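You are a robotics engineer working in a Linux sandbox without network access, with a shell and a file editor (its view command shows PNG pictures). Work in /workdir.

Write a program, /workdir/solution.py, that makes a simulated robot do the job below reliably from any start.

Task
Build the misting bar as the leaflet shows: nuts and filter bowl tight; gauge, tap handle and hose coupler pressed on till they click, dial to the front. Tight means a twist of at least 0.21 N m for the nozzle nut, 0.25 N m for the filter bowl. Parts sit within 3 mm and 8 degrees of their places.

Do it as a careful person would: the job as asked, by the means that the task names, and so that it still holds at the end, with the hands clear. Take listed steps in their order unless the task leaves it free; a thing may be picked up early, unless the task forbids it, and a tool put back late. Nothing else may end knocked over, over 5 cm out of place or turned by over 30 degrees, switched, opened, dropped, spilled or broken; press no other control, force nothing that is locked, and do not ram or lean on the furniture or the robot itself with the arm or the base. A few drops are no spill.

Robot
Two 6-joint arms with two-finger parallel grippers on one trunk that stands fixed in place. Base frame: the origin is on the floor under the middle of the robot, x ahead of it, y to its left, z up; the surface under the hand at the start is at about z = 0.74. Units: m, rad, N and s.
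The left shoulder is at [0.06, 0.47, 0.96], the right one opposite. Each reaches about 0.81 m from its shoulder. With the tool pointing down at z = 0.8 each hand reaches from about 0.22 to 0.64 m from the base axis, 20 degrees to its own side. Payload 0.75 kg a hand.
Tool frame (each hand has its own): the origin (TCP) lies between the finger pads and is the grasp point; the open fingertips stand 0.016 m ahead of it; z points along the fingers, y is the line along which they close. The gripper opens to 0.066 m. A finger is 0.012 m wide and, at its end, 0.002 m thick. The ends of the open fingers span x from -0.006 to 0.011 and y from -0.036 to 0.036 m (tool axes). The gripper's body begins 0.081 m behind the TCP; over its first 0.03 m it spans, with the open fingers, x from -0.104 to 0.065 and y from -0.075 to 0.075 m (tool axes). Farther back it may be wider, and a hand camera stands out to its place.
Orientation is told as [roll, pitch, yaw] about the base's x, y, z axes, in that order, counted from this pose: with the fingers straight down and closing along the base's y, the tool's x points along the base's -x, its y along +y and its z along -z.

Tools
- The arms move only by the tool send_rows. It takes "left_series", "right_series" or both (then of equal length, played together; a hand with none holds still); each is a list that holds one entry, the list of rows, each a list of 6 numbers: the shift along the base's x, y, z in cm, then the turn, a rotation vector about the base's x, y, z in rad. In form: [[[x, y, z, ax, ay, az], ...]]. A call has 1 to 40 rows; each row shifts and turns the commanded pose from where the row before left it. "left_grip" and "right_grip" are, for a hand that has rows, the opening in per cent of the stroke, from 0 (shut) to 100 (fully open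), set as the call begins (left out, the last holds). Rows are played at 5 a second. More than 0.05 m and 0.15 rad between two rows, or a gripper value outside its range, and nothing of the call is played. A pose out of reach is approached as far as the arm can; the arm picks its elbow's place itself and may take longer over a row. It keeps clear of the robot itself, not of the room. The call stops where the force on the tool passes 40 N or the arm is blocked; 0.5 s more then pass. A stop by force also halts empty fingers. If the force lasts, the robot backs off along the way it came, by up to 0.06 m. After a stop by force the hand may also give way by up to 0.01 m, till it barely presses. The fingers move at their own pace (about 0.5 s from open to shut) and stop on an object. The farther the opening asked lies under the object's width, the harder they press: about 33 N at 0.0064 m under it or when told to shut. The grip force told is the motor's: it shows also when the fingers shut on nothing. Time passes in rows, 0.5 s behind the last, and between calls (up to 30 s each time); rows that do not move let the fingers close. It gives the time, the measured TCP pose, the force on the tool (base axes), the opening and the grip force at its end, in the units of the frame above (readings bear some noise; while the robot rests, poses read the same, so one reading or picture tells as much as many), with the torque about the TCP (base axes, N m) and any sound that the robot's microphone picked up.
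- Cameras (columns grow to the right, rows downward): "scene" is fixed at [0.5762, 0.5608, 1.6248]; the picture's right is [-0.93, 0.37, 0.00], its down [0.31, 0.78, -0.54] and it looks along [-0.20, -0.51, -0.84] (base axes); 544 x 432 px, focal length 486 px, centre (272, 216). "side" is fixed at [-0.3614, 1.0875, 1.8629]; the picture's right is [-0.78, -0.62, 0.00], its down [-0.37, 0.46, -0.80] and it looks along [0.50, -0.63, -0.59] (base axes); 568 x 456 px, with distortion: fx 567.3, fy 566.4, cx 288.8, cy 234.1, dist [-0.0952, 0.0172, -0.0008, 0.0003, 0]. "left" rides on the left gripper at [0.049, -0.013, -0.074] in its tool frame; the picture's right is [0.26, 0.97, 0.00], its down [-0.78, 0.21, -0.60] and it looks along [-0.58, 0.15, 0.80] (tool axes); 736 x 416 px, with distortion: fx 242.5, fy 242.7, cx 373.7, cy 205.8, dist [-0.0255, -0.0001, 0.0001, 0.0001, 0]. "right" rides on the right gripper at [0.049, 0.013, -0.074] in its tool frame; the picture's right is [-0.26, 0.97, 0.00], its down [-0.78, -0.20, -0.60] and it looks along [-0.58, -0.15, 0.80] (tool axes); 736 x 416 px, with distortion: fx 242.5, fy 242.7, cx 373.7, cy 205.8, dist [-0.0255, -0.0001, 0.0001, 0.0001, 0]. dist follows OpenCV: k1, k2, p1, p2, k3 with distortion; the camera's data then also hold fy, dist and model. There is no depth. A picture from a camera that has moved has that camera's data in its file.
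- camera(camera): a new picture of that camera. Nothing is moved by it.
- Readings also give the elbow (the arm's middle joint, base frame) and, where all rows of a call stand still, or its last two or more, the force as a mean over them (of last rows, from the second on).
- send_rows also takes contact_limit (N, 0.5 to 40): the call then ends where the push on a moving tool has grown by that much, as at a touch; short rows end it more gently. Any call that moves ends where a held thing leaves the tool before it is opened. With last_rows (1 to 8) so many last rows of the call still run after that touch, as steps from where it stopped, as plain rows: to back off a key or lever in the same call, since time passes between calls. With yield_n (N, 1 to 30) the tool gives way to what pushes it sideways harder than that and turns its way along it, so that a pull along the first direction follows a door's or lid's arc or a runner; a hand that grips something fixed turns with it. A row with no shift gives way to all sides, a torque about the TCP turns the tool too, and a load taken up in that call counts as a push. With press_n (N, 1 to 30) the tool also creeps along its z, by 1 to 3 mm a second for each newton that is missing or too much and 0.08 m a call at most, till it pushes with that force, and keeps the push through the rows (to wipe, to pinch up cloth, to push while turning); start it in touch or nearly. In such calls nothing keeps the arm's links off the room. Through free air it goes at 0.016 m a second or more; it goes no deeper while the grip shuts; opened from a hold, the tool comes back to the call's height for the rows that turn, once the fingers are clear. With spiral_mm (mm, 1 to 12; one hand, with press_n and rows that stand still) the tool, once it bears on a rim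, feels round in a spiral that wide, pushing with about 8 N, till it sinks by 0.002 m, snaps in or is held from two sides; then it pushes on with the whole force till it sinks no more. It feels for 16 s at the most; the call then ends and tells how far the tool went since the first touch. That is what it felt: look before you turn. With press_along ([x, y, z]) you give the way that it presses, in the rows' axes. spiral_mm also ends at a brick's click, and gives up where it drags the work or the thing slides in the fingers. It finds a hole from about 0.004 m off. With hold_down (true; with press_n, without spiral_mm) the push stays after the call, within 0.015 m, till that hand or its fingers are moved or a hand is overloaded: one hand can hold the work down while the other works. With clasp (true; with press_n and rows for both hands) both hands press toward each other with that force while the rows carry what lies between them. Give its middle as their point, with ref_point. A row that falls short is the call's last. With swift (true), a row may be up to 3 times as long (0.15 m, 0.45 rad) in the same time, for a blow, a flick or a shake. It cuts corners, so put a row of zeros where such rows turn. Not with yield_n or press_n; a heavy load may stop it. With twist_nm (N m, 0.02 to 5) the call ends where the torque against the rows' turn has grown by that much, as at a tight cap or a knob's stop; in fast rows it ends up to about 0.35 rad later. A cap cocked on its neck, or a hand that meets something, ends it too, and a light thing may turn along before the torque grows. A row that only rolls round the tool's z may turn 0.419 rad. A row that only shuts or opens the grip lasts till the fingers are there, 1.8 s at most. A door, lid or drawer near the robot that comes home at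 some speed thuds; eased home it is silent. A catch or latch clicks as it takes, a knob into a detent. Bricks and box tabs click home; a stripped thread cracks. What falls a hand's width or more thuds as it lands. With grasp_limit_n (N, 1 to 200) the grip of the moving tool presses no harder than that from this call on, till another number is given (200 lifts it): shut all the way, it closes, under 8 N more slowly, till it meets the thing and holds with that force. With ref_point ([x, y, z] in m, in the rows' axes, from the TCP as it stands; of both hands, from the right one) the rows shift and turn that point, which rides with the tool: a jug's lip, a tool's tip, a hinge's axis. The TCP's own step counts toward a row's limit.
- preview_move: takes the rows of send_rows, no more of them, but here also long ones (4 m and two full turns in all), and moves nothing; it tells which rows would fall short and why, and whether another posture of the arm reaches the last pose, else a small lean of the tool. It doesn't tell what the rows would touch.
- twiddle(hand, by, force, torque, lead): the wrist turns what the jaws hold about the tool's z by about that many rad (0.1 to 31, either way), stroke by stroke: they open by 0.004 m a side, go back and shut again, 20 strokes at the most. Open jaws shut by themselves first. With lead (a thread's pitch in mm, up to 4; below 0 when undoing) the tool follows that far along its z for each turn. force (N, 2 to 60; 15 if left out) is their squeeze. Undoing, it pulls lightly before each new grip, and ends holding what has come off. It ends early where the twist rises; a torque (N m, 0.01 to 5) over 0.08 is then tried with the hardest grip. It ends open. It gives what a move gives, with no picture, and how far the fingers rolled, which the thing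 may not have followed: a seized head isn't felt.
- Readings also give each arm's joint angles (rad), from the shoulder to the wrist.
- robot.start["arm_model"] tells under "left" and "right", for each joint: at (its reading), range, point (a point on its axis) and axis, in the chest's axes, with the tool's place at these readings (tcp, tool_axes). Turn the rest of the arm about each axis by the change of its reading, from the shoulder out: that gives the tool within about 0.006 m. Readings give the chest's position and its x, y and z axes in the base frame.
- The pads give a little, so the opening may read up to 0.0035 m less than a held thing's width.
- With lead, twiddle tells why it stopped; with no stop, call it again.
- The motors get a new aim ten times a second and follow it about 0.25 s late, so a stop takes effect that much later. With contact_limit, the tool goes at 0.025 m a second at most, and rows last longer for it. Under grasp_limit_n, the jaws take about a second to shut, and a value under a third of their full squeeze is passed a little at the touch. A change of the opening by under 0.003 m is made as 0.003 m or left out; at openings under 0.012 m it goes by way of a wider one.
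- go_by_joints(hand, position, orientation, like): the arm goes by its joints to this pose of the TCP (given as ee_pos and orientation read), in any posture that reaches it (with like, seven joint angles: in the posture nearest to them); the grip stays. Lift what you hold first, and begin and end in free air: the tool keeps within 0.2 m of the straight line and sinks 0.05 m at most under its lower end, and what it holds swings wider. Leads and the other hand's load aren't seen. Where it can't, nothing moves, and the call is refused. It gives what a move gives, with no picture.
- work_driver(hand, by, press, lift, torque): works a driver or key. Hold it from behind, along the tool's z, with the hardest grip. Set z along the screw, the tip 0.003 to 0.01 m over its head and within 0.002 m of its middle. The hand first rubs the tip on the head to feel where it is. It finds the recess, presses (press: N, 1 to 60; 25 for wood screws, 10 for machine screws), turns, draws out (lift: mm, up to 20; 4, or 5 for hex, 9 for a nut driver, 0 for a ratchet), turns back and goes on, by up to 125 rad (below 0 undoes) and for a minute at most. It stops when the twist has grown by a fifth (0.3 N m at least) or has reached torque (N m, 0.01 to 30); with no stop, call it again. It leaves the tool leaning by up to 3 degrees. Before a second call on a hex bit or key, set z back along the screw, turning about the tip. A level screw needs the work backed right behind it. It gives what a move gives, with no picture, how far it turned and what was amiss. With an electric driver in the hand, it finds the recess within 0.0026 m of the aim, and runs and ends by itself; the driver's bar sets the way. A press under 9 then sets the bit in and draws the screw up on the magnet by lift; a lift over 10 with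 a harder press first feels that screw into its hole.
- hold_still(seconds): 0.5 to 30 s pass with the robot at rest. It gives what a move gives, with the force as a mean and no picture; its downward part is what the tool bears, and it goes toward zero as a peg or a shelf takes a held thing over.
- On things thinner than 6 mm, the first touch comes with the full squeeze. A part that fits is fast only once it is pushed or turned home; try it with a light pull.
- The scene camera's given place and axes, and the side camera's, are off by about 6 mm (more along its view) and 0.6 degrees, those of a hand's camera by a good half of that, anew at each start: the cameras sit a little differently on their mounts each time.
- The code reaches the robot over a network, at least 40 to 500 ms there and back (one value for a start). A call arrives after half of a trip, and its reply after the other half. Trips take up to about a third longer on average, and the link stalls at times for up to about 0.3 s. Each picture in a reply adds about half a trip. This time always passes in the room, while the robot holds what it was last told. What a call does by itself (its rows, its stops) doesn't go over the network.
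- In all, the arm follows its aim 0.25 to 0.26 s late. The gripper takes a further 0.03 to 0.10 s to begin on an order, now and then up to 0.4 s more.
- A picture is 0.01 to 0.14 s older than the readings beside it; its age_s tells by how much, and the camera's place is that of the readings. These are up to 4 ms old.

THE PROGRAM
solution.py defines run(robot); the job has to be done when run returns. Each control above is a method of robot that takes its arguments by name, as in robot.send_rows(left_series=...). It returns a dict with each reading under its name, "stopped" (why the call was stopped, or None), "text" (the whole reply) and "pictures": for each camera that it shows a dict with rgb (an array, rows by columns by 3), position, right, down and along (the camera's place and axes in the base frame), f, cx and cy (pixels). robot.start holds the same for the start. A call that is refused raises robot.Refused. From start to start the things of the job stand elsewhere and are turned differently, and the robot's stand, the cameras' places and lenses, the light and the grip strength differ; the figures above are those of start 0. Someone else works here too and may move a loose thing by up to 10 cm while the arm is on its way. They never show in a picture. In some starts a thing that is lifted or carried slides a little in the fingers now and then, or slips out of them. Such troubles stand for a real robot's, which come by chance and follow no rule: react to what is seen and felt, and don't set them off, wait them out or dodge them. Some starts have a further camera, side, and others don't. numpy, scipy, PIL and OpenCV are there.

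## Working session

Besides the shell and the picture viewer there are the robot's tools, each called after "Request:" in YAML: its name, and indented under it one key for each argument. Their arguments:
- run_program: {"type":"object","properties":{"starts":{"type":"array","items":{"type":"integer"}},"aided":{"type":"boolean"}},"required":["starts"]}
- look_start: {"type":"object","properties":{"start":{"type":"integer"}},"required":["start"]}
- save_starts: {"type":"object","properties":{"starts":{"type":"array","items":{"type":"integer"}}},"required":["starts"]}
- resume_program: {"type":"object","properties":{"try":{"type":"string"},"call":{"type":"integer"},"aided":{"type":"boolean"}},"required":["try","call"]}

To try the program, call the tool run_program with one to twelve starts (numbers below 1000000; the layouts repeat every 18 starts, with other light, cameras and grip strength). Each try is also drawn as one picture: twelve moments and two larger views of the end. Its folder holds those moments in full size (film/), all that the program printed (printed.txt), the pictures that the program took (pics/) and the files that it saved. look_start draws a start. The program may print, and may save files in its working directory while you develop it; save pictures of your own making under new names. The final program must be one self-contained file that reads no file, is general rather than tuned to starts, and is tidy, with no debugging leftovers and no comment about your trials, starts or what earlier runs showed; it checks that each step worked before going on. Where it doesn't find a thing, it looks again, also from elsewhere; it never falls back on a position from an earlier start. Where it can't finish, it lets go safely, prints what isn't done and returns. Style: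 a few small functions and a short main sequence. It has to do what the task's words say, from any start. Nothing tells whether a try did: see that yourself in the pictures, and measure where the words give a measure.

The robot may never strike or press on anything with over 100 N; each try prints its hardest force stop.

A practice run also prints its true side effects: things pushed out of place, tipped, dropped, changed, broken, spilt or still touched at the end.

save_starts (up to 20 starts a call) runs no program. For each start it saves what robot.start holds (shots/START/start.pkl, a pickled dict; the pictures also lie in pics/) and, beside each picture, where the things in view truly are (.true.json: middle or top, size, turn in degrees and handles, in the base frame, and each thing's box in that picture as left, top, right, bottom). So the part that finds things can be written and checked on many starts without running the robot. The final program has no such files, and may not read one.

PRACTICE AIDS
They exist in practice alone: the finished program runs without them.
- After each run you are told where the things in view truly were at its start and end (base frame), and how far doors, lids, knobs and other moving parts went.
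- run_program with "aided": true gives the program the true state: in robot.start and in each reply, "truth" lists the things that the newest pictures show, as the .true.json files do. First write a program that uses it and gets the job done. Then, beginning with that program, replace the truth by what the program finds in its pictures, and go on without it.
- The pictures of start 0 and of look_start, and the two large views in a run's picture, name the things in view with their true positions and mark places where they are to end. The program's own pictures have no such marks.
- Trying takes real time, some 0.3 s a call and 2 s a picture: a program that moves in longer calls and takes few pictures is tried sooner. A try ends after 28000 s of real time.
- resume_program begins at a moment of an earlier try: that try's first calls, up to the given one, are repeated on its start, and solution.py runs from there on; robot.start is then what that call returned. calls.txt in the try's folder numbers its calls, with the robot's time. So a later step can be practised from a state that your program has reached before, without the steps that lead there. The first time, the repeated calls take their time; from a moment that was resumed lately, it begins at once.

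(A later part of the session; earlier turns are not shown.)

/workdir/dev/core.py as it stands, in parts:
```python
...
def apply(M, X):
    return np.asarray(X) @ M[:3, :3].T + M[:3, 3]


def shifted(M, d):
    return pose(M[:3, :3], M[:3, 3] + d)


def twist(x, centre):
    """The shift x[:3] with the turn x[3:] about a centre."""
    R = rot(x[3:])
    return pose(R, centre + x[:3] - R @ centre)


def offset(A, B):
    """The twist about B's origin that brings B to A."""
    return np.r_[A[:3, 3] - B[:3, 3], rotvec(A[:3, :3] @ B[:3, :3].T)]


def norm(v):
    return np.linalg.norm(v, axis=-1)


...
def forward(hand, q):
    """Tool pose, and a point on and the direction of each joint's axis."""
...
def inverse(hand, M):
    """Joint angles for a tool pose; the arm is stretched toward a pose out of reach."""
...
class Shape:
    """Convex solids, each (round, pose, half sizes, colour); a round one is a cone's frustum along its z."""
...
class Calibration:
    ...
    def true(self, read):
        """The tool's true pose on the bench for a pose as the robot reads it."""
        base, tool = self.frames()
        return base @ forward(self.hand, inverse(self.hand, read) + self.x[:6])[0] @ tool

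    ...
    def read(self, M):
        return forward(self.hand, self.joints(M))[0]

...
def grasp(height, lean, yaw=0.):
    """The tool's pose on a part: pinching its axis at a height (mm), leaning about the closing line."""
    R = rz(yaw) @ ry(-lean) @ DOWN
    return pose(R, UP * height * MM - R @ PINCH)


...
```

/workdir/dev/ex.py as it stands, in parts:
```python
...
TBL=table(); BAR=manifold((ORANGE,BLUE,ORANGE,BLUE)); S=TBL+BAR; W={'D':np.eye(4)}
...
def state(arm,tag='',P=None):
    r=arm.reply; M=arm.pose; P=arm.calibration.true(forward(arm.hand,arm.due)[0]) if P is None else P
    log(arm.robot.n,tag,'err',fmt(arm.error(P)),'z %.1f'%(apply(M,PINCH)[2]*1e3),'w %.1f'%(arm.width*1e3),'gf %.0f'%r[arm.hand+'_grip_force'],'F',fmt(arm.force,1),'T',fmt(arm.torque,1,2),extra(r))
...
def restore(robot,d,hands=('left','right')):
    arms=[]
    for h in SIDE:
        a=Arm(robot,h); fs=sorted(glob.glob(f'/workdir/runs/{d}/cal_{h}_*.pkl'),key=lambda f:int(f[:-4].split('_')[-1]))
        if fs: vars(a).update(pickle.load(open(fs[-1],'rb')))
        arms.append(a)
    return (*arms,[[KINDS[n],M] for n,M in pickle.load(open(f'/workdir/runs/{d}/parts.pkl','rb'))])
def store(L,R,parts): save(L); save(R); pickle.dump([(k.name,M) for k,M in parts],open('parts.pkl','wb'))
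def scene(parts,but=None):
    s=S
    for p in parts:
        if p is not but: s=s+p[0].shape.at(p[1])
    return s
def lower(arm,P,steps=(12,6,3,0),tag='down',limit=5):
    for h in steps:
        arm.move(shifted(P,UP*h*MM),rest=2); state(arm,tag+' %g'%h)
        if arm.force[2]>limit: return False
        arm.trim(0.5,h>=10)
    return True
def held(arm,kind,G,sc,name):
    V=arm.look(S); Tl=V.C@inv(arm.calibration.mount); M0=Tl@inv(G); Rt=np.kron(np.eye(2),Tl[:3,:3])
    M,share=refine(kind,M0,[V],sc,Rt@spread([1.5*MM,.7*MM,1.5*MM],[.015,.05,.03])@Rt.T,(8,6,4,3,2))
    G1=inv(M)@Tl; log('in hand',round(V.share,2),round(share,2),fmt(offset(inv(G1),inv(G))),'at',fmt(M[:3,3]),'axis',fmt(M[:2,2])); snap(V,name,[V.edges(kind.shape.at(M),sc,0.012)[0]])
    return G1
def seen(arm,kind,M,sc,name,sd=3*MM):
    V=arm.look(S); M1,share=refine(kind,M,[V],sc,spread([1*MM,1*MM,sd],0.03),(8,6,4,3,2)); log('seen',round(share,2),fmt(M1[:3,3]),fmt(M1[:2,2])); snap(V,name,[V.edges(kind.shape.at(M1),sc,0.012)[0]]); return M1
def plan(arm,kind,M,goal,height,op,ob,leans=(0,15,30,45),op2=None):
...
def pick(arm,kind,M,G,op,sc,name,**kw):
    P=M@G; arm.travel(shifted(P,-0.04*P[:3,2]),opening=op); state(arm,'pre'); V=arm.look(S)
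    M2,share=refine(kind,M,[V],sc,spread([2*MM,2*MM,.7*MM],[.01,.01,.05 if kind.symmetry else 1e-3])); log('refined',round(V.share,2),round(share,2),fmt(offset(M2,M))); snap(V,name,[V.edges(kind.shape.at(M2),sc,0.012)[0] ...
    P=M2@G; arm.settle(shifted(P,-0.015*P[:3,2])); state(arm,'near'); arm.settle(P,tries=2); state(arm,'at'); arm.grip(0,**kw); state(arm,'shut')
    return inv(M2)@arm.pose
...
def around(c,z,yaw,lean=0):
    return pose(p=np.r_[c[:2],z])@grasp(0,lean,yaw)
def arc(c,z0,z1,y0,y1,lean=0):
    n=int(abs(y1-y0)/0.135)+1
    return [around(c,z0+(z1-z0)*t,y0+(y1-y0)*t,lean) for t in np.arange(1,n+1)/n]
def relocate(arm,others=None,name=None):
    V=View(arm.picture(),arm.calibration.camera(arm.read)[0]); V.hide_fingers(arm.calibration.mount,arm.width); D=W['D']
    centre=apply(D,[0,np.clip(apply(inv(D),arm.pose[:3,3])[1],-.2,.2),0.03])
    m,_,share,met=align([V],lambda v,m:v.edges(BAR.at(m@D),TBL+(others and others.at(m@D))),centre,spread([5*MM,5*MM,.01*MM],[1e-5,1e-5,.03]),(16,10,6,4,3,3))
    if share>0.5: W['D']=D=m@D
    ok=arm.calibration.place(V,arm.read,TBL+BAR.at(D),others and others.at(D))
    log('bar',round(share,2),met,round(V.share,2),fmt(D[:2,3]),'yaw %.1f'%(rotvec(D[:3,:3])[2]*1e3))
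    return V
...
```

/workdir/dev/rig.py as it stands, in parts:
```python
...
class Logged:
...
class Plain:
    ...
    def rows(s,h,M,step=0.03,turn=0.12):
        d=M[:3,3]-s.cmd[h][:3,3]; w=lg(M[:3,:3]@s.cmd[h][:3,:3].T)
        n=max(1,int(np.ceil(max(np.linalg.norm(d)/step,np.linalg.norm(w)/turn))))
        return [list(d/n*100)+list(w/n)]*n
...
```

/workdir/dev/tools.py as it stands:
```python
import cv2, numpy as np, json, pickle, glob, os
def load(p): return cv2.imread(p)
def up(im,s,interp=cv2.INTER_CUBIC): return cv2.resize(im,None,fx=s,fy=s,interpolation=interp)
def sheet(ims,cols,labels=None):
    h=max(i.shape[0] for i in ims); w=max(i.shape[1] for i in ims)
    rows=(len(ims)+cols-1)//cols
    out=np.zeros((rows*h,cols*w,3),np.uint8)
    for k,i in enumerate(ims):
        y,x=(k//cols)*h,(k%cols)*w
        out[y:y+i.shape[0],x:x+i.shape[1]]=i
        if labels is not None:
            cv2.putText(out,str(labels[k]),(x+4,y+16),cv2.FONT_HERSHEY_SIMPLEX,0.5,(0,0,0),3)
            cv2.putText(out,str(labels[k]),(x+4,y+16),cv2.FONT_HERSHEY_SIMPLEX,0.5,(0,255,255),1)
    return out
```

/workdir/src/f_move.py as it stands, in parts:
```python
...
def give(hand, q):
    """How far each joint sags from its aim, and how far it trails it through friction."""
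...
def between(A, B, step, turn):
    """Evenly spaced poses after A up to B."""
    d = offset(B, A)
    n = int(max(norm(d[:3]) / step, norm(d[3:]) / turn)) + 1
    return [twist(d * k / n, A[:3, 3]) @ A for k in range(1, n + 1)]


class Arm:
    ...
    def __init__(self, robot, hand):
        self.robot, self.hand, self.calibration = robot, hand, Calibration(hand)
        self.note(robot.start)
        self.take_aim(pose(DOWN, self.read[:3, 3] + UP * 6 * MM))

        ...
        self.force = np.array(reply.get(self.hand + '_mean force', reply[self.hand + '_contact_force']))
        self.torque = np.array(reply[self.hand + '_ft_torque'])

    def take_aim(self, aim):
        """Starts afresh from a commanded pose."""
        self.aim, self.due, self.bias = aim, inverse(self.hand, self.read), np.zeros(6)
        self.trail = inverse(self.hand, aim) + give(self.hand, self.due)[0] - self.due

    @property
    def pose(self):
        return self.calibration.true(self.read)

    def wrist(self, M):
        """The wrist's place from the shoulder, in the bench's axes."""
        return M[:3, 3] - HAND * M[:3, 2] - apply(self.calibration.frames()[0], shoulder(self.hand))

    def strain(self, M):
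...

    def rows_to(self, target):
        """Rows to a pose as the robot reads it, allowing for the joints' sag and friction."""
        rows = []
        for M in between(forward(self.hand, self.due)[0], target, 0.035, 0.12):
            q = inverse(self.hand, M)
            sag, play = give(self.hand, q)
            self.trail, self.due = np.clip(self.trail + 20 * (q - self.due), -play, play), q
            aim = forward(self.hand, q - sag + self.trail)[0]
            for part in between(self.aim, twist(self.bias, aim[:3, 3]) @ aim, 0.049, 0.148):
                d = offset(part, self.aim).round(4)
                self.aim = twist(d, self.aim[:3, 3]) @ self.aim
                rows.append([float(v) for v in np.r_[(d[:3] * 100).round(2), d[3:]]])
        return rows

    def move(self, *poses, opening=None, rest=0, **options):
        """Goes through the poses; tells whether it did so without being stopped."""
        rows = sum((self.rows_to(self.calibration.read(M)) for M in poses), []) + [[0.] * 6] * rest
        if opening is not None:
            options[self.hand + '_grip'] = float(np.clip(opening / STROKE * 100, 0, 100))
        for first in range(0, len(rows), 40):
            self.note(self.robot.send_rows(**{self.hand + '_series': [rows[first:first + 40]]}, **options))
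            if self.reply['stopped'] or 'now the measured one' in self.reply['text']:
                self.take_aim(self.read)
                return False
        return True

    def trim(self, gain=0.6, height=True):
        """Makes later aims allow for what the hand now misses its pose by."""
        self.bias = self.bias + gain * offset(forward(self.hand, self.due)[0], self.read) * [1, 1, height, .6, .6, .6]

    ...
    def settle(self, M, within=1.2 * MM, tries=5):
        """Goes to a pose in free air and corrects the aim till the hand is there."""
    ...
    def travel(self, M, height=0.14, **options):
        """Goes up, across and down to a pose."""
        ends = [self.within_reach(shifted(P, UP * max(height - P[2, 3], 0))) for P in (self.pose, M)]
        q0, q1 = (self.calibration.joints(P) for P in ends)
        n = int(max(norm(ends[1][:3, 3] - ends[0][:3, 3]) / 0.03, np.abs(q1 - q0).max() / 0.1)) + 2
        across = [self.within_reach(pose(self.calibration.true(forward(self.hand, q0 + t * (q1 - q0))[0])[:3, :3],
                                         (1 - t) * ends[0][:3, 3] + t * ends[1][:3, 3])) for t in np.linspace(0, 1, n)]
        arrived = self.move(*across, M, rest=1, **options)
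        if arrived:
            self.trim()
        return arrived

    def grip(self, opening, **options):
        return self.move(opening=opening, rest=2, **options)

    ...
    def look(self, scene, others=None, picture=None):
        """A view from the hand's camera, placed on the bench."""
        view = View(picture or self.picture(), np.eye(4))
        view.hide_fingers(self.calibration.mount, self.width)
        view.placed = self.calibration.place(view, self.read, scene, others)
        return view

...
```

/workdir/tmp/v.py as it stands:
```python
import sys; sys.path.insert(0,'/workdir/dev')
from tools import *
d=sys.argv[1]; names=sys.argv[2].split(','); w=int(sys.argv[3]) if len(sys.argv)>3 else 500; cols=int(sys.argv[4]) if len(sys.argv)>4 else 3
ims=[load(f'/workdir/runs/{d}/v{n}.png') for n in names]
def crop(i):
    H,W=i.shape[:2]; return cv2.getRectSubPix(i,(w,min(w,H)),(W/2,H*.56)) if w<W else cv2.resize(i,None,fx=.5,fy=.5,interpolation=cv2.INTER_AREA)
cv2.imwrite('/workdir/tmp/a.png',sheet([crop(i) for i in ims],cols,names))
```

Request:
resume_program:
  try: "016_start4"
  call: 75

```text
start 4: the program ran to its end; ended at 331 s after 77 calls; force stops 0; side effects: none; picture: runs/017_start4/film.png
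truly, at the start (base frame, m): misting manifold middle [0.445, -0.03, 0.78], turned -90.0 degrees; tip strainer middle [0.31, 0.409, 0.762], turned 147.0 degrees; misting nozzle middle [0.269, 0.406, 0.76], turned 122.0 degrees; tip strainer middle [0.296, 0.283, 0.762], turned -10.0 degrees; misting nozzle middle [0.276, 0.359, 0.76], turned 93.0 degrees; tip strainer middle [0.296, 0.33, 0.762], turned -10.0 degrees; misting nozzle middle [0.535, 0.313, 0.76], turned -36.0 degrees; tip strainer middle [0.329, 0.223, 0.762], turned 79.0 degrees; misting nozzle middle [0.536, 0.203, 0.76], turned -18.0 degrees; sealing ring middle [0.415, -0.33, 0.759], turned -90.0 degrees; filter screen middle [0.454, -0.396, 0.775], turned -80.0 degrees; nozzle nut middle [0.273, 0.212, 0.761], turned 58.0 degrees; nozzle nut middle [0.38, 0.372, 0.761], turned -90.0 degrees; nozzle nut middle [0.44, 0.372, 0.761], turned -90.0 degrees; nozzle nut middle [0.5, 0.372, 0.761], turned -90.0 degrees; filter bowl middle [0.318, -0.261, 0.776], turned -177.0 degrees
truly, at the end (base frame, m): misting manifold middle [0.444, -0.03, 0.78], turned -90.0 degrees; tip strainer middle [0.31, 0.409, 0.762], turned 147.0 degrees; misting nozzle middle [0.269, 0.406, 0.76], turned 122.0 degrees; tip strainer middle [0.296, 0.283, 0.762], turned -10.0 degrees; misting nozzle middle [0.276, 0.359, 0.76], turned 93.0 degrees; tip strainer middle [0.296, 0.33, 0.762], turned -10.0 degrees; misting nozzle middle [0.535, 0.313, 0.76], turned -36.0 degrees; tip strainer middle [0.329, 0.223, 0.762], turned 79.0 degrees; misting nozzle middle [0.536, 0.203, 0.76], turned -18.0 degrees; sealing ring middle [0.444, -0.066, 0.796], turned -30.0 degrees; filter screen middle [0.443, -0.065, 0.821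], turned -5.0 degrees; nozzle nut middle [0.273, 0.212, 0.761], turned 58.0 degrees; nozzle nut middle [0.38, 0.372, 0.761], turned -90.0 degrees; nozzle nut middle [0.44, 0.372, 0.761], turned -90.0 degrees; nozzle nut middle [0.5, 0.372, 0.761], turned -90.0 degrees; filter bowl middle [0.443, -0.065, 0.826], turned -141.0 degrees
```

```bash
cd /workdir; cat runs/017_start4/notes.txt runs/017_start4/printed.txt | cut -c1-230 | grep -v ' open \| back '; tail -1 runs/017_start4/calls.txt
```

```text
1 press err [0.4 -0.5 -4.4 -4.9 0.1 -0.7] z 98.4 w 44.0 gf 31 F [4.8 5.1 2.4] T [0.00 0.77 0.09] 
2 turn 2.16 err [-0.4 0.2 -4.5 -1.2 13.1 -4.7] z 97.8 w 44.0 gf 31 F [0.8 -0.4 0.0] T [-0.28 0.07 0.06] 
bar 0.68 435 0.75 [-0.3 0.1] yaw -1.4
fit 0.48 [0.1 -34.9 56.7]
9 grip err [0.4 0.3 0.8 0.8 -4.1 -2.6] z 96.4 w 44.9 gf 31 F [0.3 0.3 -4.0] T [0.15 0.01 0.01] 
10 press err [-0.3 0.3 -3.0 0.9 -4.2 -4.6] z 96.2 w 44.9 gf 30 F [-5.9 -5.7 5.0] T [0.05 0.17 -0.01] 
11 turn 4.64 err [0.3 -0.4 -3.1 1.1 12.3 -18.0] z 95.6 w 44.9 gf 31 F [0.2 1.5 0.1] T [-0.15 0.13 0.04] 
bar 0.67 429 0.74 [-0.1 0.2] yaw -0.3
fit 0.57 [-0.0 -35.0 56.0]
18 grip err [0.7 -1.5 0.6 -1.4 2.6 1.3] z 95.8 w 45.1 gf 31 F [-1.1 -1.1 5.1] T [-0.05 -0.07 0.02] 
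19 press err [0.7 -1.3 -3.4 -3.8 4.0 1.1] z 95.8 w 45.1 gf 31 F [2.5 2.9 11.1] T [-0.17 0.26 0.02] 
20 turn 7.15 err [-0.9 1.2 -3.5 -5.2 24.5 4.5] z 95.1 w 45.1 gf 31 F [8.6 8.1 -0.9] T [-0.36 0.18 0.01] 
bar 0.67 437 0.74 [0.0 -0.2] yaw -0.9
fit 0.53 [0.1 -34.9 55.1]
27 grip err [-0.0 0.3 -5.7 -4.3 5.9 -0.7] z 101.3 w 44.7 gf 31 F [-2.4 -2.4 0.1] T [0.03 -0.05 -0.03] 
28 press err [-0.4 0.2 -9.5 -1.9 4.5 1.5] z 101.1 w 44.7 gf 31 F [-11.6 -12.8 19.6] T [-0.14 0.11 -0.03] 
29 turn 9.64 err [-0.8 -0.7 -8.4 -1.9 13.2 -11.8] z 99.3 w 44.4 gf 31 F [-2.3 -2.4 10.8] T [-0.53 0.37 0.06] 
bar 0.66 431 0.73 [-0.0 0.4] yaw -0.1
fit 0.52 [-0.0 -35.1 54.4]
36 grip err [0.3 -0.1 5.3 9.0 -9.1 -2.7] z 89.6 w 44.0 gf 31 F [4.8 4.5 -0.0] T [-0.10 0.32 0.05] 
37 press err [0.8 0.1 1.2 -1.1 -2.6 -3.3] z 89.7 w 44.0 gf 31 F [8.5 9.2 1.9] T [-0.23 0.45 0.00] 
38 turn 12.13 err [2.1 1.2 1.1 3.4 3.8 -9.6] z 89.0 w 44.0 gf 30 F [5.3 6.0 -14.4] T [0.52 -0.32 0.04] 
bar 0.7 450 0.76 [-1.9 -0.3] yaw -6.1
fit 0.53 [0.1 -35.1 53.6]
45 grip err [0.3 0.4 -3.8 -4.6 2.8 0.9] z 97.9 w 44.7 gf 31 F [-1.3 -1.8 -2.4] T [0.01 0.26 0.03] 
46 press err [-0.4 0.2 -7.5 -0.9 0.7 1.1] z 97.6 w 44.7 gf 31 F [-9.6 -10.0 13.6] T [-0.11 0.05 0.01] 
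47 turn 14.62 err [-0.7 0.2 -7.3 6.1 15.7 -11.2] z 96.6 w 44.4 gf 31 F [-5.2 -5.3 0.6] T [0.20 -0.18 0.05] 
bar 0.67 434 0.74 [-1.7 -0.5] yaw -7.8
fit 0.48 [0.1 -35.1 52.8]
52 grip err [0.4 -0.8 -1.1 2.9 -1.4 -3.0] z 94.3 w 45.1 gf 31 F [-1.9 -1.4 0.1] T [0.01 -0.02 -0.01] 
53 press err [0.1 -0.8 -4.9 -2.4 -0.9 -3.2] z 94.2 w 45.1 gf 30 F [-4.4 -3.6 12.9] T [0.03 -0.12 -0.03] 
54 turn 17.11 err [-1.1 0.4 -4.8 2.0 18.8 -7.6] z 93.3 w 45.1 gf 31 F [-2.8 -2.4 -1.9] T [0.21 -0.21 0.06] 
bar 0.67 435 0.73 [-1.6 -0.4] yaw -6.7
fit 0.52 [0.0 -35.1 51.9]
61 grip err [-0.2 1.4 2.2 5.6 -3.9 -1.3] z 90.2 w 45.1 gf 31 F [1.0 0.3 -0.3] T [-0.23 0.46 0.00] 
62 press err [-0.6 1.4 -1.7 5.6 -3.9 0.8] z 90.1 w 45.1 gf 31 F [-3.3 -4.2 0.4] T [0.04 -0.15 0.00] 
63 turn 18.84 err [0.0 0.0 0.0 -0.0 -0.0 0.0] z 89.4 w 45.1 gf 30 F [0.9 1.9 2.3] T [0.00 -0.01 -0.23] stopped in row 28 (right hand): the torque grew by the amount asked; the commanded pose is now the measured one
64   step 18.96 err [1.0 -0.2 -3.9 2.6 2.3 -61.0] z 89.3 w 45.1 gf 31 F [-4.0 -4.9 1.1] T [0.08 0.02 0.34] 
65   step 19.08 err [-1.3 -0.4 -4.0 -2.3 8.7 -49.2] z 89.4 w 44.0 gf 28 F [3.8 3.0 -0.1] T [-0.31 0.12 0.29] 
bar 0.73 467 0.77 [-1.6 -0.6] yaw -8.4
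fit 0.56 [0.2 -35.1 51.5]
71 grip err [0.2 -0.5 -0.7 -6.1 -5.3 -12.4] z 92.7 w 44.7 gf 31 F [5.2 5.3 0.3] T [-0.16 0.60 0.07] 
72 press err [-0.2 -0.5 -4.4 -11.0 -2.5 -11.6] z 92.4 w 44.7 gf 31 F [-0.3 -1.2 15.7] T [-0.13 0.16 0.08] 
73 turn 19.10 err [-0.0 -0.0 0.0 -0.0 0.0 0.0] z 92.5 w 44.7 gf 31 F [0.8 2.2 5.0] T [-0.14 -0.19 -0.22] stopped in row 3 (right hand): the torque grew by the amount asked; the commanded pose is now the measured one
74   step 19.22 err [0.0 -0.6 -4.1 -0.1 7.5 -99.9] z 92.6 w 44.7 gf 31 F [-6.5 -7.9 0.2] T [-0.02 0.43 0.59] 
bar 0.74 472 0.79 [-1.6 -0.6] yaw -6.6
fit 0.51 [0.0 -35.1 51.6]
152 330.9 s send_rows
```

```bash
cd /workdir; python - <<'E'
s=open('src/f_move.py').read()
a=s.index('    def rows_to('); b=s.index('    def move(')
s=s[:a]+'''    def rows_to(self, target, last):
        """Rows to a pose as the robot reads it, allowing for the joints' sag and friction."""
        self.goal, start, rows = target, forward(self.hand, self.due)[0], []
        way = [start] + between(start, twist(self.bias, target[:3, 3]) @ target, 0.035, 0.125)
        if last and norm(offset(way[-1], way[-2])[:3]) > 12 * MM:
            way[-1:-1] = [twist(offset(way[-1], way[-2]) * t, way[-2][:3, 3]) @ way[-2] for t in (0.55, 0.85)]
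        for M in way[1:]:
            q = inverse(self.hand, M)
            sag, play = give(self.hand, q)
            moves = ((q - self.due) * self.trail > 0) | (np.abs(q - self.due) > 0.2 * play)
            self.trail = np.where(moves, np.sign(q - self.due) * play, self.trail)
            self.due = np.where(moves, q, self.due)
            for aim in between(self.aim, forward(self.hand, self.due - sag + self.trail)[0], 0.049, 0.148):
                d = offset(aim, self.aim).round(4)
                self.aim = twist(d, self.aim[:3, 3]) @ self.aim
                rows.append([float(v) for v in np.r_[(d[:3] * 100).round(2), d[3:]]])
        return rows

'''+s[b:]
s=s.replace("sum((self.rows_to(self.calibration.read(M)) for M in poses), [])","sum((self.rows_to(self.calibration.read(M), M is poses[-1]) for M in poses), [])")
s=s.replace("offset(forward(self.hand, self.due)[0], self.read) * [1, 1, height, .6, .6, .6]","offset(self.goal, self.read) * [1, 1, height, .6, .6, .6]")
s=s.replace("self.aim, self.due, self.bias = aim, inverse(self.hand, self.read), np.zeros(6)","self.aim, self.goal, self.due, self.bias = aim, self.read, inverse(self.hand, self.read), np.zeros(6)")
s=s.replace("""        arrived = self.move(*across, M, rest=1, **options)
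        if arrived:
            self.trim()
        return arrived
""","""        return self.move(*across, M, rest=1, **options)
""")
open('src/f_move.py','w').write(s)
s=open('dev/ex.py').read()
s=s.replace("P=arm.calibration.true(forward(arm.hand,arm.due)[0]) if P is None else P","P=arm.calibration.true(arm.goal) if P is None else P")
s=s.replace("n=int(abs(y1-y0)/0.135)+1","n=int(abs(y1-y0)/0.12)+1")
s=s.replace("V=arm.look(S)","V=arm.look(TBL+BAR.at(W['D']))").replace("    s=S\n","    s=TBL+BAR.at(W['D'])\n")
open('dev/ex.py','w').write(s)
E
cat > solution.py <<'E'
import sys; sys.path.insert(0,'/workdir/dev')
from ex import *
def run(robot):
    robot=Logged(robot); L,R,parts=restore(robot,'017_start4'); R.bias[:]=0
    others=Shape(sum((k.shape.at(M).solids for k,M in parts if k in (RING,)),[])); relocate(R,others); c=apply(W['D'],[0,FILTER_Y*MM,0]); y=1.0
    rng=np.random.default_rng(0)
    for k in range(14):
        P=around(c+np.r_[rng.normal(0,.002,2),0],0.135+rng.normal(0,.003),y); R.move(P); state(R,'test'); R.trim(0.4)
    R.move(around(c,0.13,y)); R.settle(around(c,0.092,y)); state(R,'at'); R.grip(0)
    for k in range(16):
        y-=0.06; R.move(around(c,0.088,y),rest=2); state(R,'step')
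        if R.width<0.042: break
    R.grip(0.06); R.move(shifted(R.pose,UP*0.06))
E
```

```text
(no output)
```

Request:
resume_program:
  try: "017_start4"
  call: 152

```text
start 4: the program ran to its end; ended at 371 s after 35 calls; force stops 0; side effects: none; picture: runs/018_start4/film.png
truly, at the start (base frame, m): misting manifold middle [0.445, -0.03, 0.78], turned -90.0 degrees; tip strainer middle [0.31, 0.409, 0.762], turned 147.0 degrees; misting nozzle middle [0.269, 0.406, 0.76], turned 122.0 degrees; tip strainer middle [0.296, 0.283, 0.762], turned -10.0 degrees; misting nozzle middle [0.276, 0.359, 0.76], turned 93.0 degrees; tip strainer middle [0.296, 0.33, 0.762], turned -10.0 degrees; misting nozzle middle [0.535, 0.313, 0.76], turned -36.0 degrees; tip strainer middle [0.329, 0.223, 0.762], turned 79.0 degrees; misting nozzle middle [0.536, 0.203, 0.76], turned -18.0 degrees; sealing ring middle [0.415, -0.33, 0.759], turned -90.0 degrees; filter screen middle [0.454, -0.396, 0.775], turned -80.0 degrees; nozzle nut middle [0.273, 0.212, 0.761], turned 58.0 degrees; nozzle nut middle [0.38, 0.372, 0.761], turned -90.0 degrees; nozzle nut middle [0.44, 0.372, 0.761], turned -90.0 degrees; nozzle nut middle [0.5, 0.372, 0.761], turned -90.0 degrees; filter bowl middle [0.318, -0.261, 0.776], turned -177.0 degrees
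truly, at the end (base frame, m): misting manifold middle [0.443, -0.031, 0.78], turned -90.0 degrees; tip strainer middle [0.31, 0.409, 0.762], turned 147.0 degrees; misting nozzle middle [0.269, 0.406, 0.76], turned 122.0 degrees; tip strainer middle [0.296, 0.283, 0.762], turned -10.0 degrees; misting nozzle middle [0.276, 0.359, 0.76], turned 93.0 degrees; tip strainer middle [0.296, 0.33, 0.762], turned -10.0 degrees; misting nozzle middle [0.535, 0.313, 0.76], turned -36.0 degrees; tip strainer middle [0.329, 0.223, 0.762], turned 78.0 degrees; misting nozzle middle [0.536, 0.203, 0.76], turned -19.0 degrees; sealing ring middle [0.444, -0.066, 0.796], turned -30.0 degrees; filter screen middle [0.444, -0.065, 0.821], turned -6.0 degrees; nozzle nut middle [0.273, 0.212, 0.761], turned 58.0 degrees; nozzle nut middle [0.38, 0.372, 0.761], turned -90.0 degrees; nozzle nut middle [0.44, 0.372, 0.761], turned -90.0 degrees; nozzle nut middle [0.5, 0.372, 0.761], turned -90.0 degrees; filter bowl middle [0.443, -0.066, 0.826], turned -147.0 degrees
```

```bash
cd /workdir; cat runs/018_start4/notes.txt runs/018_start4/printed.txt | cut -c1-230
```

```text
bar 0.83 402 0.86 [-1.4 -0.1] yaw -8.0
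2 test err [-1.8 -2.5 -11.5 -1.9 26.7 -29.7] z 148.4 w 59.6 gf 0 F [0.3 0.0 0.5] T [-0.04 0.13 0.01] 
3 test err [-1.4 -1.4 -7.0 -0.3 17.0 -23.0] z 143.1 w 59.6 gf 0 F [1.1 0.8 2.0] T [-0.08 0.06 -0.01] 
4 test err [-0.6 -0.4 -3.7 2.3 13.9 -19.0] z 136.6 w 59.6 gf 0 F [-4.4 -5.0 -0.8] T [0.00 -0.08 0.02] 
5 test err [-2.3 -3.3 -3.0 2.4 11.2 -12.1] z 138.1 w 59.6 gf 0 F [6.0 5.4 -0.1] T [-0.01 -0.02 0.01] 
6 test err [-0.9 1.0 -0.4 2.0 8.9 -12.4] z 131.7 w 59.6 gf 0 F [5.2 4.5 0.6] T [-0.11 0.02 0.02] 
7 test err [1.2 -0.0 -1.1 0.8 7.3 -6.9] z 135.2 w 59.6 gf 0 F [-4.0 -5.0 -1.0] T [0.03 -0.06 -0.02] 
8 test err [0.0 0.4 0.3 2.4 6.2 -5.2] z 134.3 w 59.6 gf 0 F [-4.7 -4.6 -0.7] T [0.02 -0.06 0.02] 
9 test err [-0.3 0.5 1.4 2.2 0.3 -4.1] z 134.6 w 59.6 gf 0 F [2.3 2.5 -0.7] T [0.06 -0.05 0.02] 
10 test err [-1.0 -0.4 -1.1 -2.7 3.9 -5.2] z 133.9 w 59.6 gf 0 F [0.4 0.8 1.2] T [-0.09 0.02 0.03] 
11 test err [0.2 -1.4 1.2 0.7 -1.3 -5.3] z 134.4 w 59.6 gf 0 F [6.3 6.1 0.5] T [0.03 0.06 -0.02] 
12 test err [0.3 -1.1 -1.0 0.2 1.6 -5.4] z 135.5 w 59.6 gf 0 F [2.9 2.9 -0.9] T [0.02 -0.02 0.01] 
13 test err [0.0 0.9 -0.4 -2.1 3.3 -0.3] z 136.5 w 59.6 gf 0 F [-5.1 -4.4 -0.9] T [0.02 -0.03 -0.01] 
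14 test err [-0.6 -0.9 -0.2 1.0 1.0 0.0] z 137.5 w 59.6 gf 0 F [5.7 5.9 -0.4] T [-0.02 0.06 -0.02] 
15 test err [-1.0 2.4 -0.7 1.8 -1.9 2.3] z 140.2 w 59.6 gf 0 F [-4.1 -3.6 -1.0] T [0.01 -0.05 0.00] 
19 at err [-0.4 -0.0 0.2 4.6 2.7 1.3] z 91.8 w 59.6 gf 0 F [-4.5 -4.2 0.1] T [-0.11 0.03 0.03] 
21 step err [-0.8 -0.8 -3.7 0.9 5.2 -38.9] z 91.7 w 44.0 gf 30 F [-0.6 -1.5 10.1] T [-0.22 -0.02 0.34] 
22 step err [-1.0 -1.0 -3.7 1.1 6.2 -74.9] z 91.7 w 43.8 gf 30 F [-3.3 -4.4 8.5] T [0.05 -0.05 0.68] 
23 step err [-1.1 -1.1 -3.6 1.5 8.1 -90.9] z 91.6 w 43.8 gf 30 F [-0.8 -1.9 7.5] T [-0.04 0.11 0.80] 
24 step err [-1.1 -1.2 -3.5 2.0 9.9 -105.9] z 91.5 w 43.8 gf 30 F [0.6 -1.1 6.2] T [0.02 0.17 0.97] 
25 step err [-1.7 -2.1 -3.3 0.9 15.3 -119.1] z 91.3 w 44.0 gf 31 F [1.3 -0.9 7.3] T [0.01 0.01 1.00] 
26 step err [-2.5 -2.3 -3.3 1.5 12.2 -110.8] z 91.3 w 44.4 gf 31 F [1.9 -0.3 6.4] T [-0.17 -0.03 0.92] 
27 step err [-3.2 -2.7 -3.2 1.2 13.4 -103.8] z 91.2 w 44.9 gf 31 F [2.9 0.9 4.4] T [-0.03 0.06 0.95] 
28 step err [-4.2 -3.1 -3.2 -0.5 19.4 -101.9] z 91.2 w 45.1 gf 31 F [4.8 2.5 5.3] T [-0.11 0.05 0.88] 
29 step err [-6.5 -3.0 -3.7 -6.0 25.1 -69.1] z 91.7 w 44.0 gf 30 F [7.6 5.8 4.7] T [0.03 -0.01 0.58] 
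30 step err [-7.4 -3.3 -3.9 -5.7 25.1 -75.0] z 91.9 w 43.8 gf 30 F [8.4 6.2 3.3] T [0.02 -0.12 0.66] 
31 step err [-7.9 -3.3 -4.2 -2.7 29.1 -85.0] z 92.2 w 43.6 gf 29 F [7.3 5.2 2.8] T [0.24 -0.10 0.77] 
32 step err [-9.2 -3.4 -3.8 -2.2 28.8 -91.8] z 91.8 w 43.6 gf 29 F [9.0 6.4 3.4] T [0.05 0.08 0.85] 
33 step err [-11.1 -2.4 -4.6 -5.0 29.1 -19.8] z 92.6 w 41.8 gf 23 F [11.3 9.6 6.0] T [-0.07 -0.22 0.22] 
```

```bash
cd /workdir; python - <<'E'
s=open('src/f_move.py').read()
a=s.index('    def take_aim('); b=s.index('    @property')
s=s[:a]+'''    def start_afresh(self):
        """Takes the commanded pose to be the one that holds the hand where it is."""
        self.goal, self.due, self.trail, self.bias = self.read, inverse(self.hand, self.read), np.zeros(6), np.zeros(6)
        self.aim = forward(self.hand, self.due - give(self.hand, self.due)[0])[0]

'''+s[b:]
s=s.replace("        self.take_aim(pose(DOWN, self.read[:3, 3] + UP * 6 * MM))","        self.start_afresh()\n        self.aim = pose(DOWN, self.aim[:3, 3])").replace("self.take_aim(self.read)","self.start_afresh()")
s=s.replace("* self.trail > 0)","* self.trail >= 0)")
open('src/f_move.py','w').write(s)
E
cat > solution.py <<'E'
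import sys; sys.path.insert(0,'/workdir/dev')
from ex import *
def run(robot):
    robot=Logged(robot); L,R,parts=restore(robot,'017_start4'); R.bias[:]=np.array([-1.8,-2.5,-11.5,-2,27,-30])*1e-3
    for p in parts:
        if p[0] is BOWL: p[1]=pose(p=np.array([0,FILTER_Y,51.5])*MM)
    relocate(R); 
    for kind,y,z,h,op,n in ((GAUGE,GAUGE_Y,54.6,42.5,0.056,'g'),(COUPLER,SPIGOT_Y,62.4,14,0.044,'c')):
        p=[p for p in parts if p[0] is kind][0]; M=p[1]; sc=scene(parts,p); goal=W['D']@pose(p=np.array([0,y,z])*MM)
        if kind is GAUGE: G=grasp(h,0)
        else: M,G,goal=plan(R,kind,M,goal,h,op,sc+BEHIND,(0,))
        G=pick(R,kind,M,G,op,sc,n+'a'); R.move(shifted(R.pose,UP*0.03))
        R.travel(shifted(goal@G,UP*0.02),height=0.18); state(R,'over'); R.settle(shifted(goal@G,UP*0.015)); G=held(R,kind,G,sc,n+'b')
        lower(R,goal@G,(10,5,2,0,-2,-4,-6,-8,-10,-12,-14,-16,-18,-20,-22,-24,-26,-28,-30,-32),limit=27); held(R,kind,G,sc,n+'c'); M=R.pose@inv(G)
        R.move(R.pose,opening=op,rest=2); R.move(shifted(R.pose,UP*0.05)); p[1]=seen(R,kind,M,sc,n+'d',8*MM)
    store(L,R,parts)
E
```

```text
(no output)
```

Request:
resume_program:
  try: "017_start4"
  call: 152

```text
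start 4: the program ran to its end; ended at 434 s after 78 calls; force stops 0; side effects: none; picture: runs/019_start4/film.png
truly, at the start (base frame, m): misting manifold middle [0.445, -0.03, 0.78], turned -90.0 degrees; tip strainer middle [0.31, 0.409, 0.762], turned 147.0 degrees; misting nozzle middle [0.269, 0.406, 0.76], turned 122.0 degrees; tip strainer middle [0.296, 0.283, 0.762], turned -10.0 degrees; misting nozzle middle [0.276, 0.359, 0.76], turned 93.0 degrees; tip strainer middle [0.296, 0.33, 0.762], turned -10.0 degrees; misting nozzle middle [0.535, 0.313, 0.76], turned -36.0 degrees; tip strainer middle [0.329, 0.223, 0.762], turned 79.0 degrees; misting nozzle middle [0.536, 0.203, 0.76], turned -18.0 degrees; sealing ring middle [0.415, -0.33, 0.759], turned -90.0 degrees; filter screen middle [0.454, -0.396, 0.775], turned -80.0 degrees; nozzle nut middle [0.273, 0.212, 0.761], turned 58.0 degrees; nozzle nut middle [0.38, 0.372, 0.761], turned -90.0 degrees; nozzle nut middle [0.44, 0.372, 0.761], turned -90.0 degrees; nozzle nut middle [0.5, 0.372, 0.761], turned -90.0 degrees; filter bowl middle [0.318, -0.261, 0.776], turned -177.0 degrees
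truly, at the end (base frame, m): misting manifold middle [0.444, -0.03, 0.78], turned -90.0 degrees; tip strainer middle [0.31, 0.41, 0.762], turned 147.0 degrees; misting nozzle middle [0.269, 0.407, 0.76], turned 122.0 degrees; tip strainer middle [0.296, 0.284, 0.762], turned -10.0 degrees; misting nozzle middle [0.276, 0.36, 0.76], turned 93.0 degrees; tip strainer middle [0.296, 0.331, 0.762], turned -10.0 degrees; misting nozzle middle [0.535, 0.314, 0.76], turned -36.0 degrees; tip strainer middle [0.329, 0.224, 0.762], turned 79.0 degrees; misting nozzle middle [0.536, 0.204, 0.76], turned -18.0 degrees; filter screen middle [0.444, -0.065, 0.821], turned -5.0 degrees; nozzle nut middle [0.273, 0.213, 0.761], turned 58.0 degrees; nozzle nut middle [0.38, 0.373, 0.761], turned -90.0 degrees; nozzle nut middle [0.44, 0.373, 0.761], turned -90.0 degrees; nozzle nut middle [0.5, 0.373, 0.761], turned -90.0 degrees; filter bowl middle [0.444, -0.065, 0.826], turned -141.0 degrees; pressure gauge middle [0.443, -0.135, 0.821], turned -90.0 degrees
```

```bash
cd /workdir; cat runs/019_start4/notes.txt runs/019_start4/printed.txt | cut -c1-230;  tail -1 runs/019_start4/calls.txt; python tmp/v.py 019_start4 gb,gc,gd,cb,cc,cd 500
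```

```text
bar 0.83 413 0.86 [-1.4 -0.1] yaw -8.1
2 pre err [-1.3 0.4 -1.3 23.6 -13.9 -0.1] z 87.5 w 55.7 gf 0 F [0.0 -0.7 0.6] T [-0.03 0.12 0.01] 
refined 0.7 0.74 [-0.5 0.1 0.5 0.0 9.9 -3.7]
6 near err [-0.5 -1.0 0.1 10.8 -7.7 -0.7] z 61.5 w 55.7 gf 0 F [3.2 0.4 -2.0] T [-0.01 -0.04 0.03] 
8 at err [1.7 0.9 0.5 4.9 -7.7 3.2] z 46.1 w 55.7 gf 0 F [0.2 -0.5 0.9] T [0.00 0.09 -0.03] 
9 shut err [1.4 1.0 0.6 4.9 -7.7 2.2] z 46.0 w 40.3 gf 30 F [-0.4 -0.0 4.3] T [-0.09 0.03 0.04] 
11 over err [-0.3 -0.3 -1.5 4.0 4.0 -10.1] z 118.0 w 40.3 gf 31 F [0.5 0.8 0.6] T [-0.08 0.04 0.03] 
in hand 0.65 0.77 [0.6 -0.9 0.3 -5.3 15.6 12.9] at [-3.0 -106.4 67.7] axis [17.1 -2.7]
16 down 10 err [-0.2 -0.4 0.4 2.5 2.2 -2.2] z 106.4 w 40.3 gf 31 F [0.8 0.6 0.8] T [0.00 0.07 -0.02] 
17 down 5 err [-0.2 -0.5 -0.9 2.3 0.1 -2.5] z 102.7 w 40.3 gf 31 F [0.5 0.4 0.9] T [-0.04 0.04 0.00] 
18 down 2 err [-0.4 -0.4 -1.1 3.4 2.0 -2.7] z 99.9 w 40.3 gf 31 F [0.8 0.6 0.7] T [-0.01 0.06 -0.01] 
19 down 0 err [-0.1 2.2 3.0 1.0 -2.0 3.8] z 93.7 w 40.3 gf 31 F [1.1 0.9 0.7] T [-0.08 0.05 0.01] 
20 down -2 err [-0.2 2.2 1.1 1.0 -2.0 3.8] z 93.6 w 40.3 gf 31 F [-3.6 -3.9 -0.4] T [-0.12 0.05 0.03] 
21 down -4 err [0.0 2.2 0.5 2.7 -4.1 7.8] z 92.2 w 40.3 gf 31 F [-5.0 -6.6 1.1] T [-0.20 0.09 0.01] 
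22 down -6 err [-0.5 1.9 0.8 7.9 -1.5 2.6] z 89.9 w 40.3 gf 31 F [-5.2 -6.1 2.2] T [-0.22 0.16 0.01] 
23 down -8 err [-0.3 1.8 2.0 6.0 1.6 2.3] z 86.8 w 40.3 gf 31 F [-1.9 -4.1 1.9] T [-0.12 -0.07 -0.01] 
24 down -10 err [-0.6 1.9 0.8 6.0 1.6 2.2] z 85.9 w 40.3 gf 31 F [-3.4 -6.0 4.9] T [-0.28 0.05 0.02] 
25 down -12 err [-0.8 2.0 -1.1 3.9 -0.3 3.3] z 85.8 w 40.3 gf 31 F [-3.9 -6.8 7.5] T [-0.43 0.14 0.03] 
26 down -14 err [-1.0 1.9 -2.7 3.9 -0.3 3.3] z 85.4 w 40.3 gf 31 F [-5.1 -7.5 10.3] T [-0.52 0.16 0.02] 
27 down -16 err [-1.0 1.7 -3.3 3.8 -2.3 3.2] z 84.0 w 40.3 gf 31 F [-8.1 -10.0 13.5] T [-0.58 0.00 0.01] heard: snap
28 down -18 err [-1.0 1.5 -5.2 3.8 -2.3 3.2] z 83.9 w 40.3 gf 31 F [-7.6 -9.6 15.9] T [-0.70 0.19 0.06] 
29 down -20 err [-1.2 1.3 -6.9 2.9 -0.3 3.2] z 83.6 w 40.3 gf 31 F [-8.6 -11.1 20.5] T [-0.66 0.20 0.07] 
30 down -22 err [-1.2 1.2 -8.9 1.0 0.8 3.1] z 83.6 w 40.3 gf 31 F [-10.3 -12.7 22.2] T [-0.68 0.23 0.11] 
31 down -24 err [-0.8 0.2 -10.3 -4.8 5.2 1.9] z 83.0 w 40.3 gf 31 F [-9.2 -12.4 23.0] T [-0.57 0.18 0.07] 
32 down -26 err [-0.9 0.1 -12.2 -5.7 7.2 1.8] z 82.9 w 40.3 gf 31 F [-8.9 -11.9 23.4] T [-0.57 0.14 0.08] 
33 down -28 err [-0.9 -0.1 -14.0 -5.8 7.2 1.8] z 82.7 w 40.3 gf 31 F [-10.1 -13.1 23.9] T [-0.46 0.26 0.06] 
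34 down -30 err [-1.0 -0.1 -16.0 -5.7 9.2 2.8] z 82.7 w 40.3 gf 31 F [-11.3 -13.9 27.9] T [-0.47 0.21 0.08] 
in hand 0.57 0.78 [0.9 -0.0 -1.5 -0.1 13.1 -1.9] at [-2.6 -104.9 42.1] axis [4.1 -6.0]
seen 0.83 [-2.3 -104.9 42.1] [-1.0 -9.2]
plan hose coupler [0.0]
39 pre err [4.3 -9.9 0.4 -16.6 9.2 -7.4] z 54.6 w 44.2 gf 0 F [1.3 0.1 1.1] T [-0.04 0.07 0.03] 
refined 0.89 0.62 [0.3 -0.0 -0.1 -2.1 -0.4 0.0]
45 near err [1.2 0.8 -0.7 -4.0 -2.1 -3.7] z 30.5 w 44.2 gf 0 F [-0.2 0.5 -1.9] T [0.01 -0.06 0.00] 
46 at err [-0.8 -0.9 -0.3 -3.4 2.1 -2.7] z 15.2 w 44.2 gf 0 F [-1.1 -0.4 2.6] T [-0.01 0.10 -0.03] 
47 shut err [-0.8 -0.8 0.1 2.6 1.4 -1.7] z 14.8 w 26.4 gf 31 F [-1.8 -0.6 1.1] T [0.01 -0.01 -0.04] 
49 over err [1.7 -2.5 -0.3 -6.0 1.8 -6.7] z 96.7 w 26.4 gf 31 F [0.4 0.5 0.9] T [-0.01 0.00 0.00] 
in hand 0.73 0.35 [0.3 0.2 0.3 6.8 1.1 0.0] at [-3.8 -214.4 75.7] axis [-2.8 4.0]
55 down 10 err [-0.0 -0.6 -1.1 2.8 3.1 -0.2] z 87.7 w 26.4 gf 31 F [0.7 0.5 1.1] T [-0.04 0.10 -0.01] 
56 down 5 err [0.5 1.7 -1.6 -3.0 -1.1 -2.5] z 83.2 w 26.4 gf 31 F [0.7 0.5 1.3] T [-0.07 0.05 0.05] 
57 down 2 err [0.3 1.3 -1.0 1.2 3.3 -0.8] z 79.7 w 26.4 gf 31 F [0.8 0.3 1.2] T [-0.04 0.05 0.01] 
58 down 0 err [-0.3 -0.8 -0.9 -4.2 -1.5 0.3] z 77.5 w 26.4 gf 31 F [-2.8 -1.4 0.5] T [0.01 -0.06 0.02] 
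59 down -2 err [-0.0 0.9 -0.6 2.8 1.9 1.0] z 75.3 w 26.4 gf 31 F [0.8 0.2 0.8] T [-0.02 0.08 -0.04] 
60 down -4 err [-0.1 0.4 -1.7 -3.4 1.1 1.9] z 74.3 w 26.4 gf 32 F [1.0 -0.5 2.1] T [-0.08 0.05 0.03] 
61 down -6 err [-0.3 0.2 -2.6 -3.9 1.9 1.8] z 73.2 w 26.4 gf 31 F [1.3 0.1 1.8] T [-0.06 0.05 0.04] 
62 down -8 err [-0.2 0.2 -2.6 -3.6 1.0 3.7] z 71.2 w 26.4 gf 31 F [1.6 -0.3 1.2] T [-0.06 0.04 -0.03] 
63 down -10 err [-0.4 0.4 -0.7 6.1 1.3 -3.5] z 67.4 w 26.4 gf 30 F [0.9 0.1 1.5] T [0.00 0.06 0.00] 
64 down -12 err [-0.2 -0.1 -1.4 1.6 -0.9 0.5] z 66.0 w 26.4 gf 31 F [1.1 -0.5 1.6] T [-0.05 0.01 0.04] 
65 down -14 err [-0.4 0.1 -1.8 1.5 -1.0 1.4] z 64.4 w 26.4 gf 31 F [0.8 -1.0 1.6] T [-0.09 0.04 0.00] 
66 down -16 err [-0.5 -0.2 -1.5 -0.3 -1.9 1.3] z 62.1 w 26.4 gf 31 F [1.1 -0.9 1.2] T [-0.11 0.02 0.01] 
67 down -18 err [-0.4 -0.0 -1.9 -1.3 -0.1 1.1] z 60.5 w 26.4 gf 31 F [1.3 -0.1 1.6] T [-0.07 0.07 -0.01] 
68 down -20 err [-0.9 -0.1 -3.6 -2.6 2.5 -1.0] z 60.2 w 26.4 gf 31 F [0.1 -0.8 8.7] T [-0.14 0.18 -0.04] 
69 down -22 err [-1.3 -0.3 -5.4 -1.7 5.2 0.9] z 60.0 w 26.4 gf 31 F [-0.9 -1.4 13.6] T [-0.11 0.09 0.00] 
70 down -24 err [-1.4 -0.3 -7.4 -1.7 5.2 0.9] z 60.0 w 26.4 gf 31 F [-1.6 -1.4 13.8] T [-0.17 0.18 -0.01] 
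71 down -26 err [-1.6 -0.3 -9.2 -2.6 7.0 0.8] z 59.8 w 26.4 gf 31 F [-2.8 -2.5 17.7] T [-0.18 0.21 0.02] 
72 down -28 err [-1.7 -0.4 -11.1 -5.8 13.3 2.6] z 59.7 w 26.4 gf 31 F [-2.2 -3.0 20.1] T [-0.14 0.24 0.02] 
73 down -30 err [-1.6 -0.4 -13.1 -9.2 11.4 -2.4] z 59.7 w 26.4 gf 31 F [-3.6 -3.7 19.6] T [-0.13 0.02 0.05] 
74 down -32 err [-1.7 -0.4 -15.1 -9.3 11.5 2.6] z 59.7 w 26.4 gf 31 F [-3.0 -3.0 21.8] T [-0.11 0.22 0.02] 
in hand 0.63 0.42 [0.9 0.3 -0.2 -2.4 35.8 0.4] at [-3.0 -215.0 45.9] axis [21.3 7.0]
seen 0.56 [-2.6 -215.1 43.7] [13.8 -1.7]
230 433.8 s camera
```

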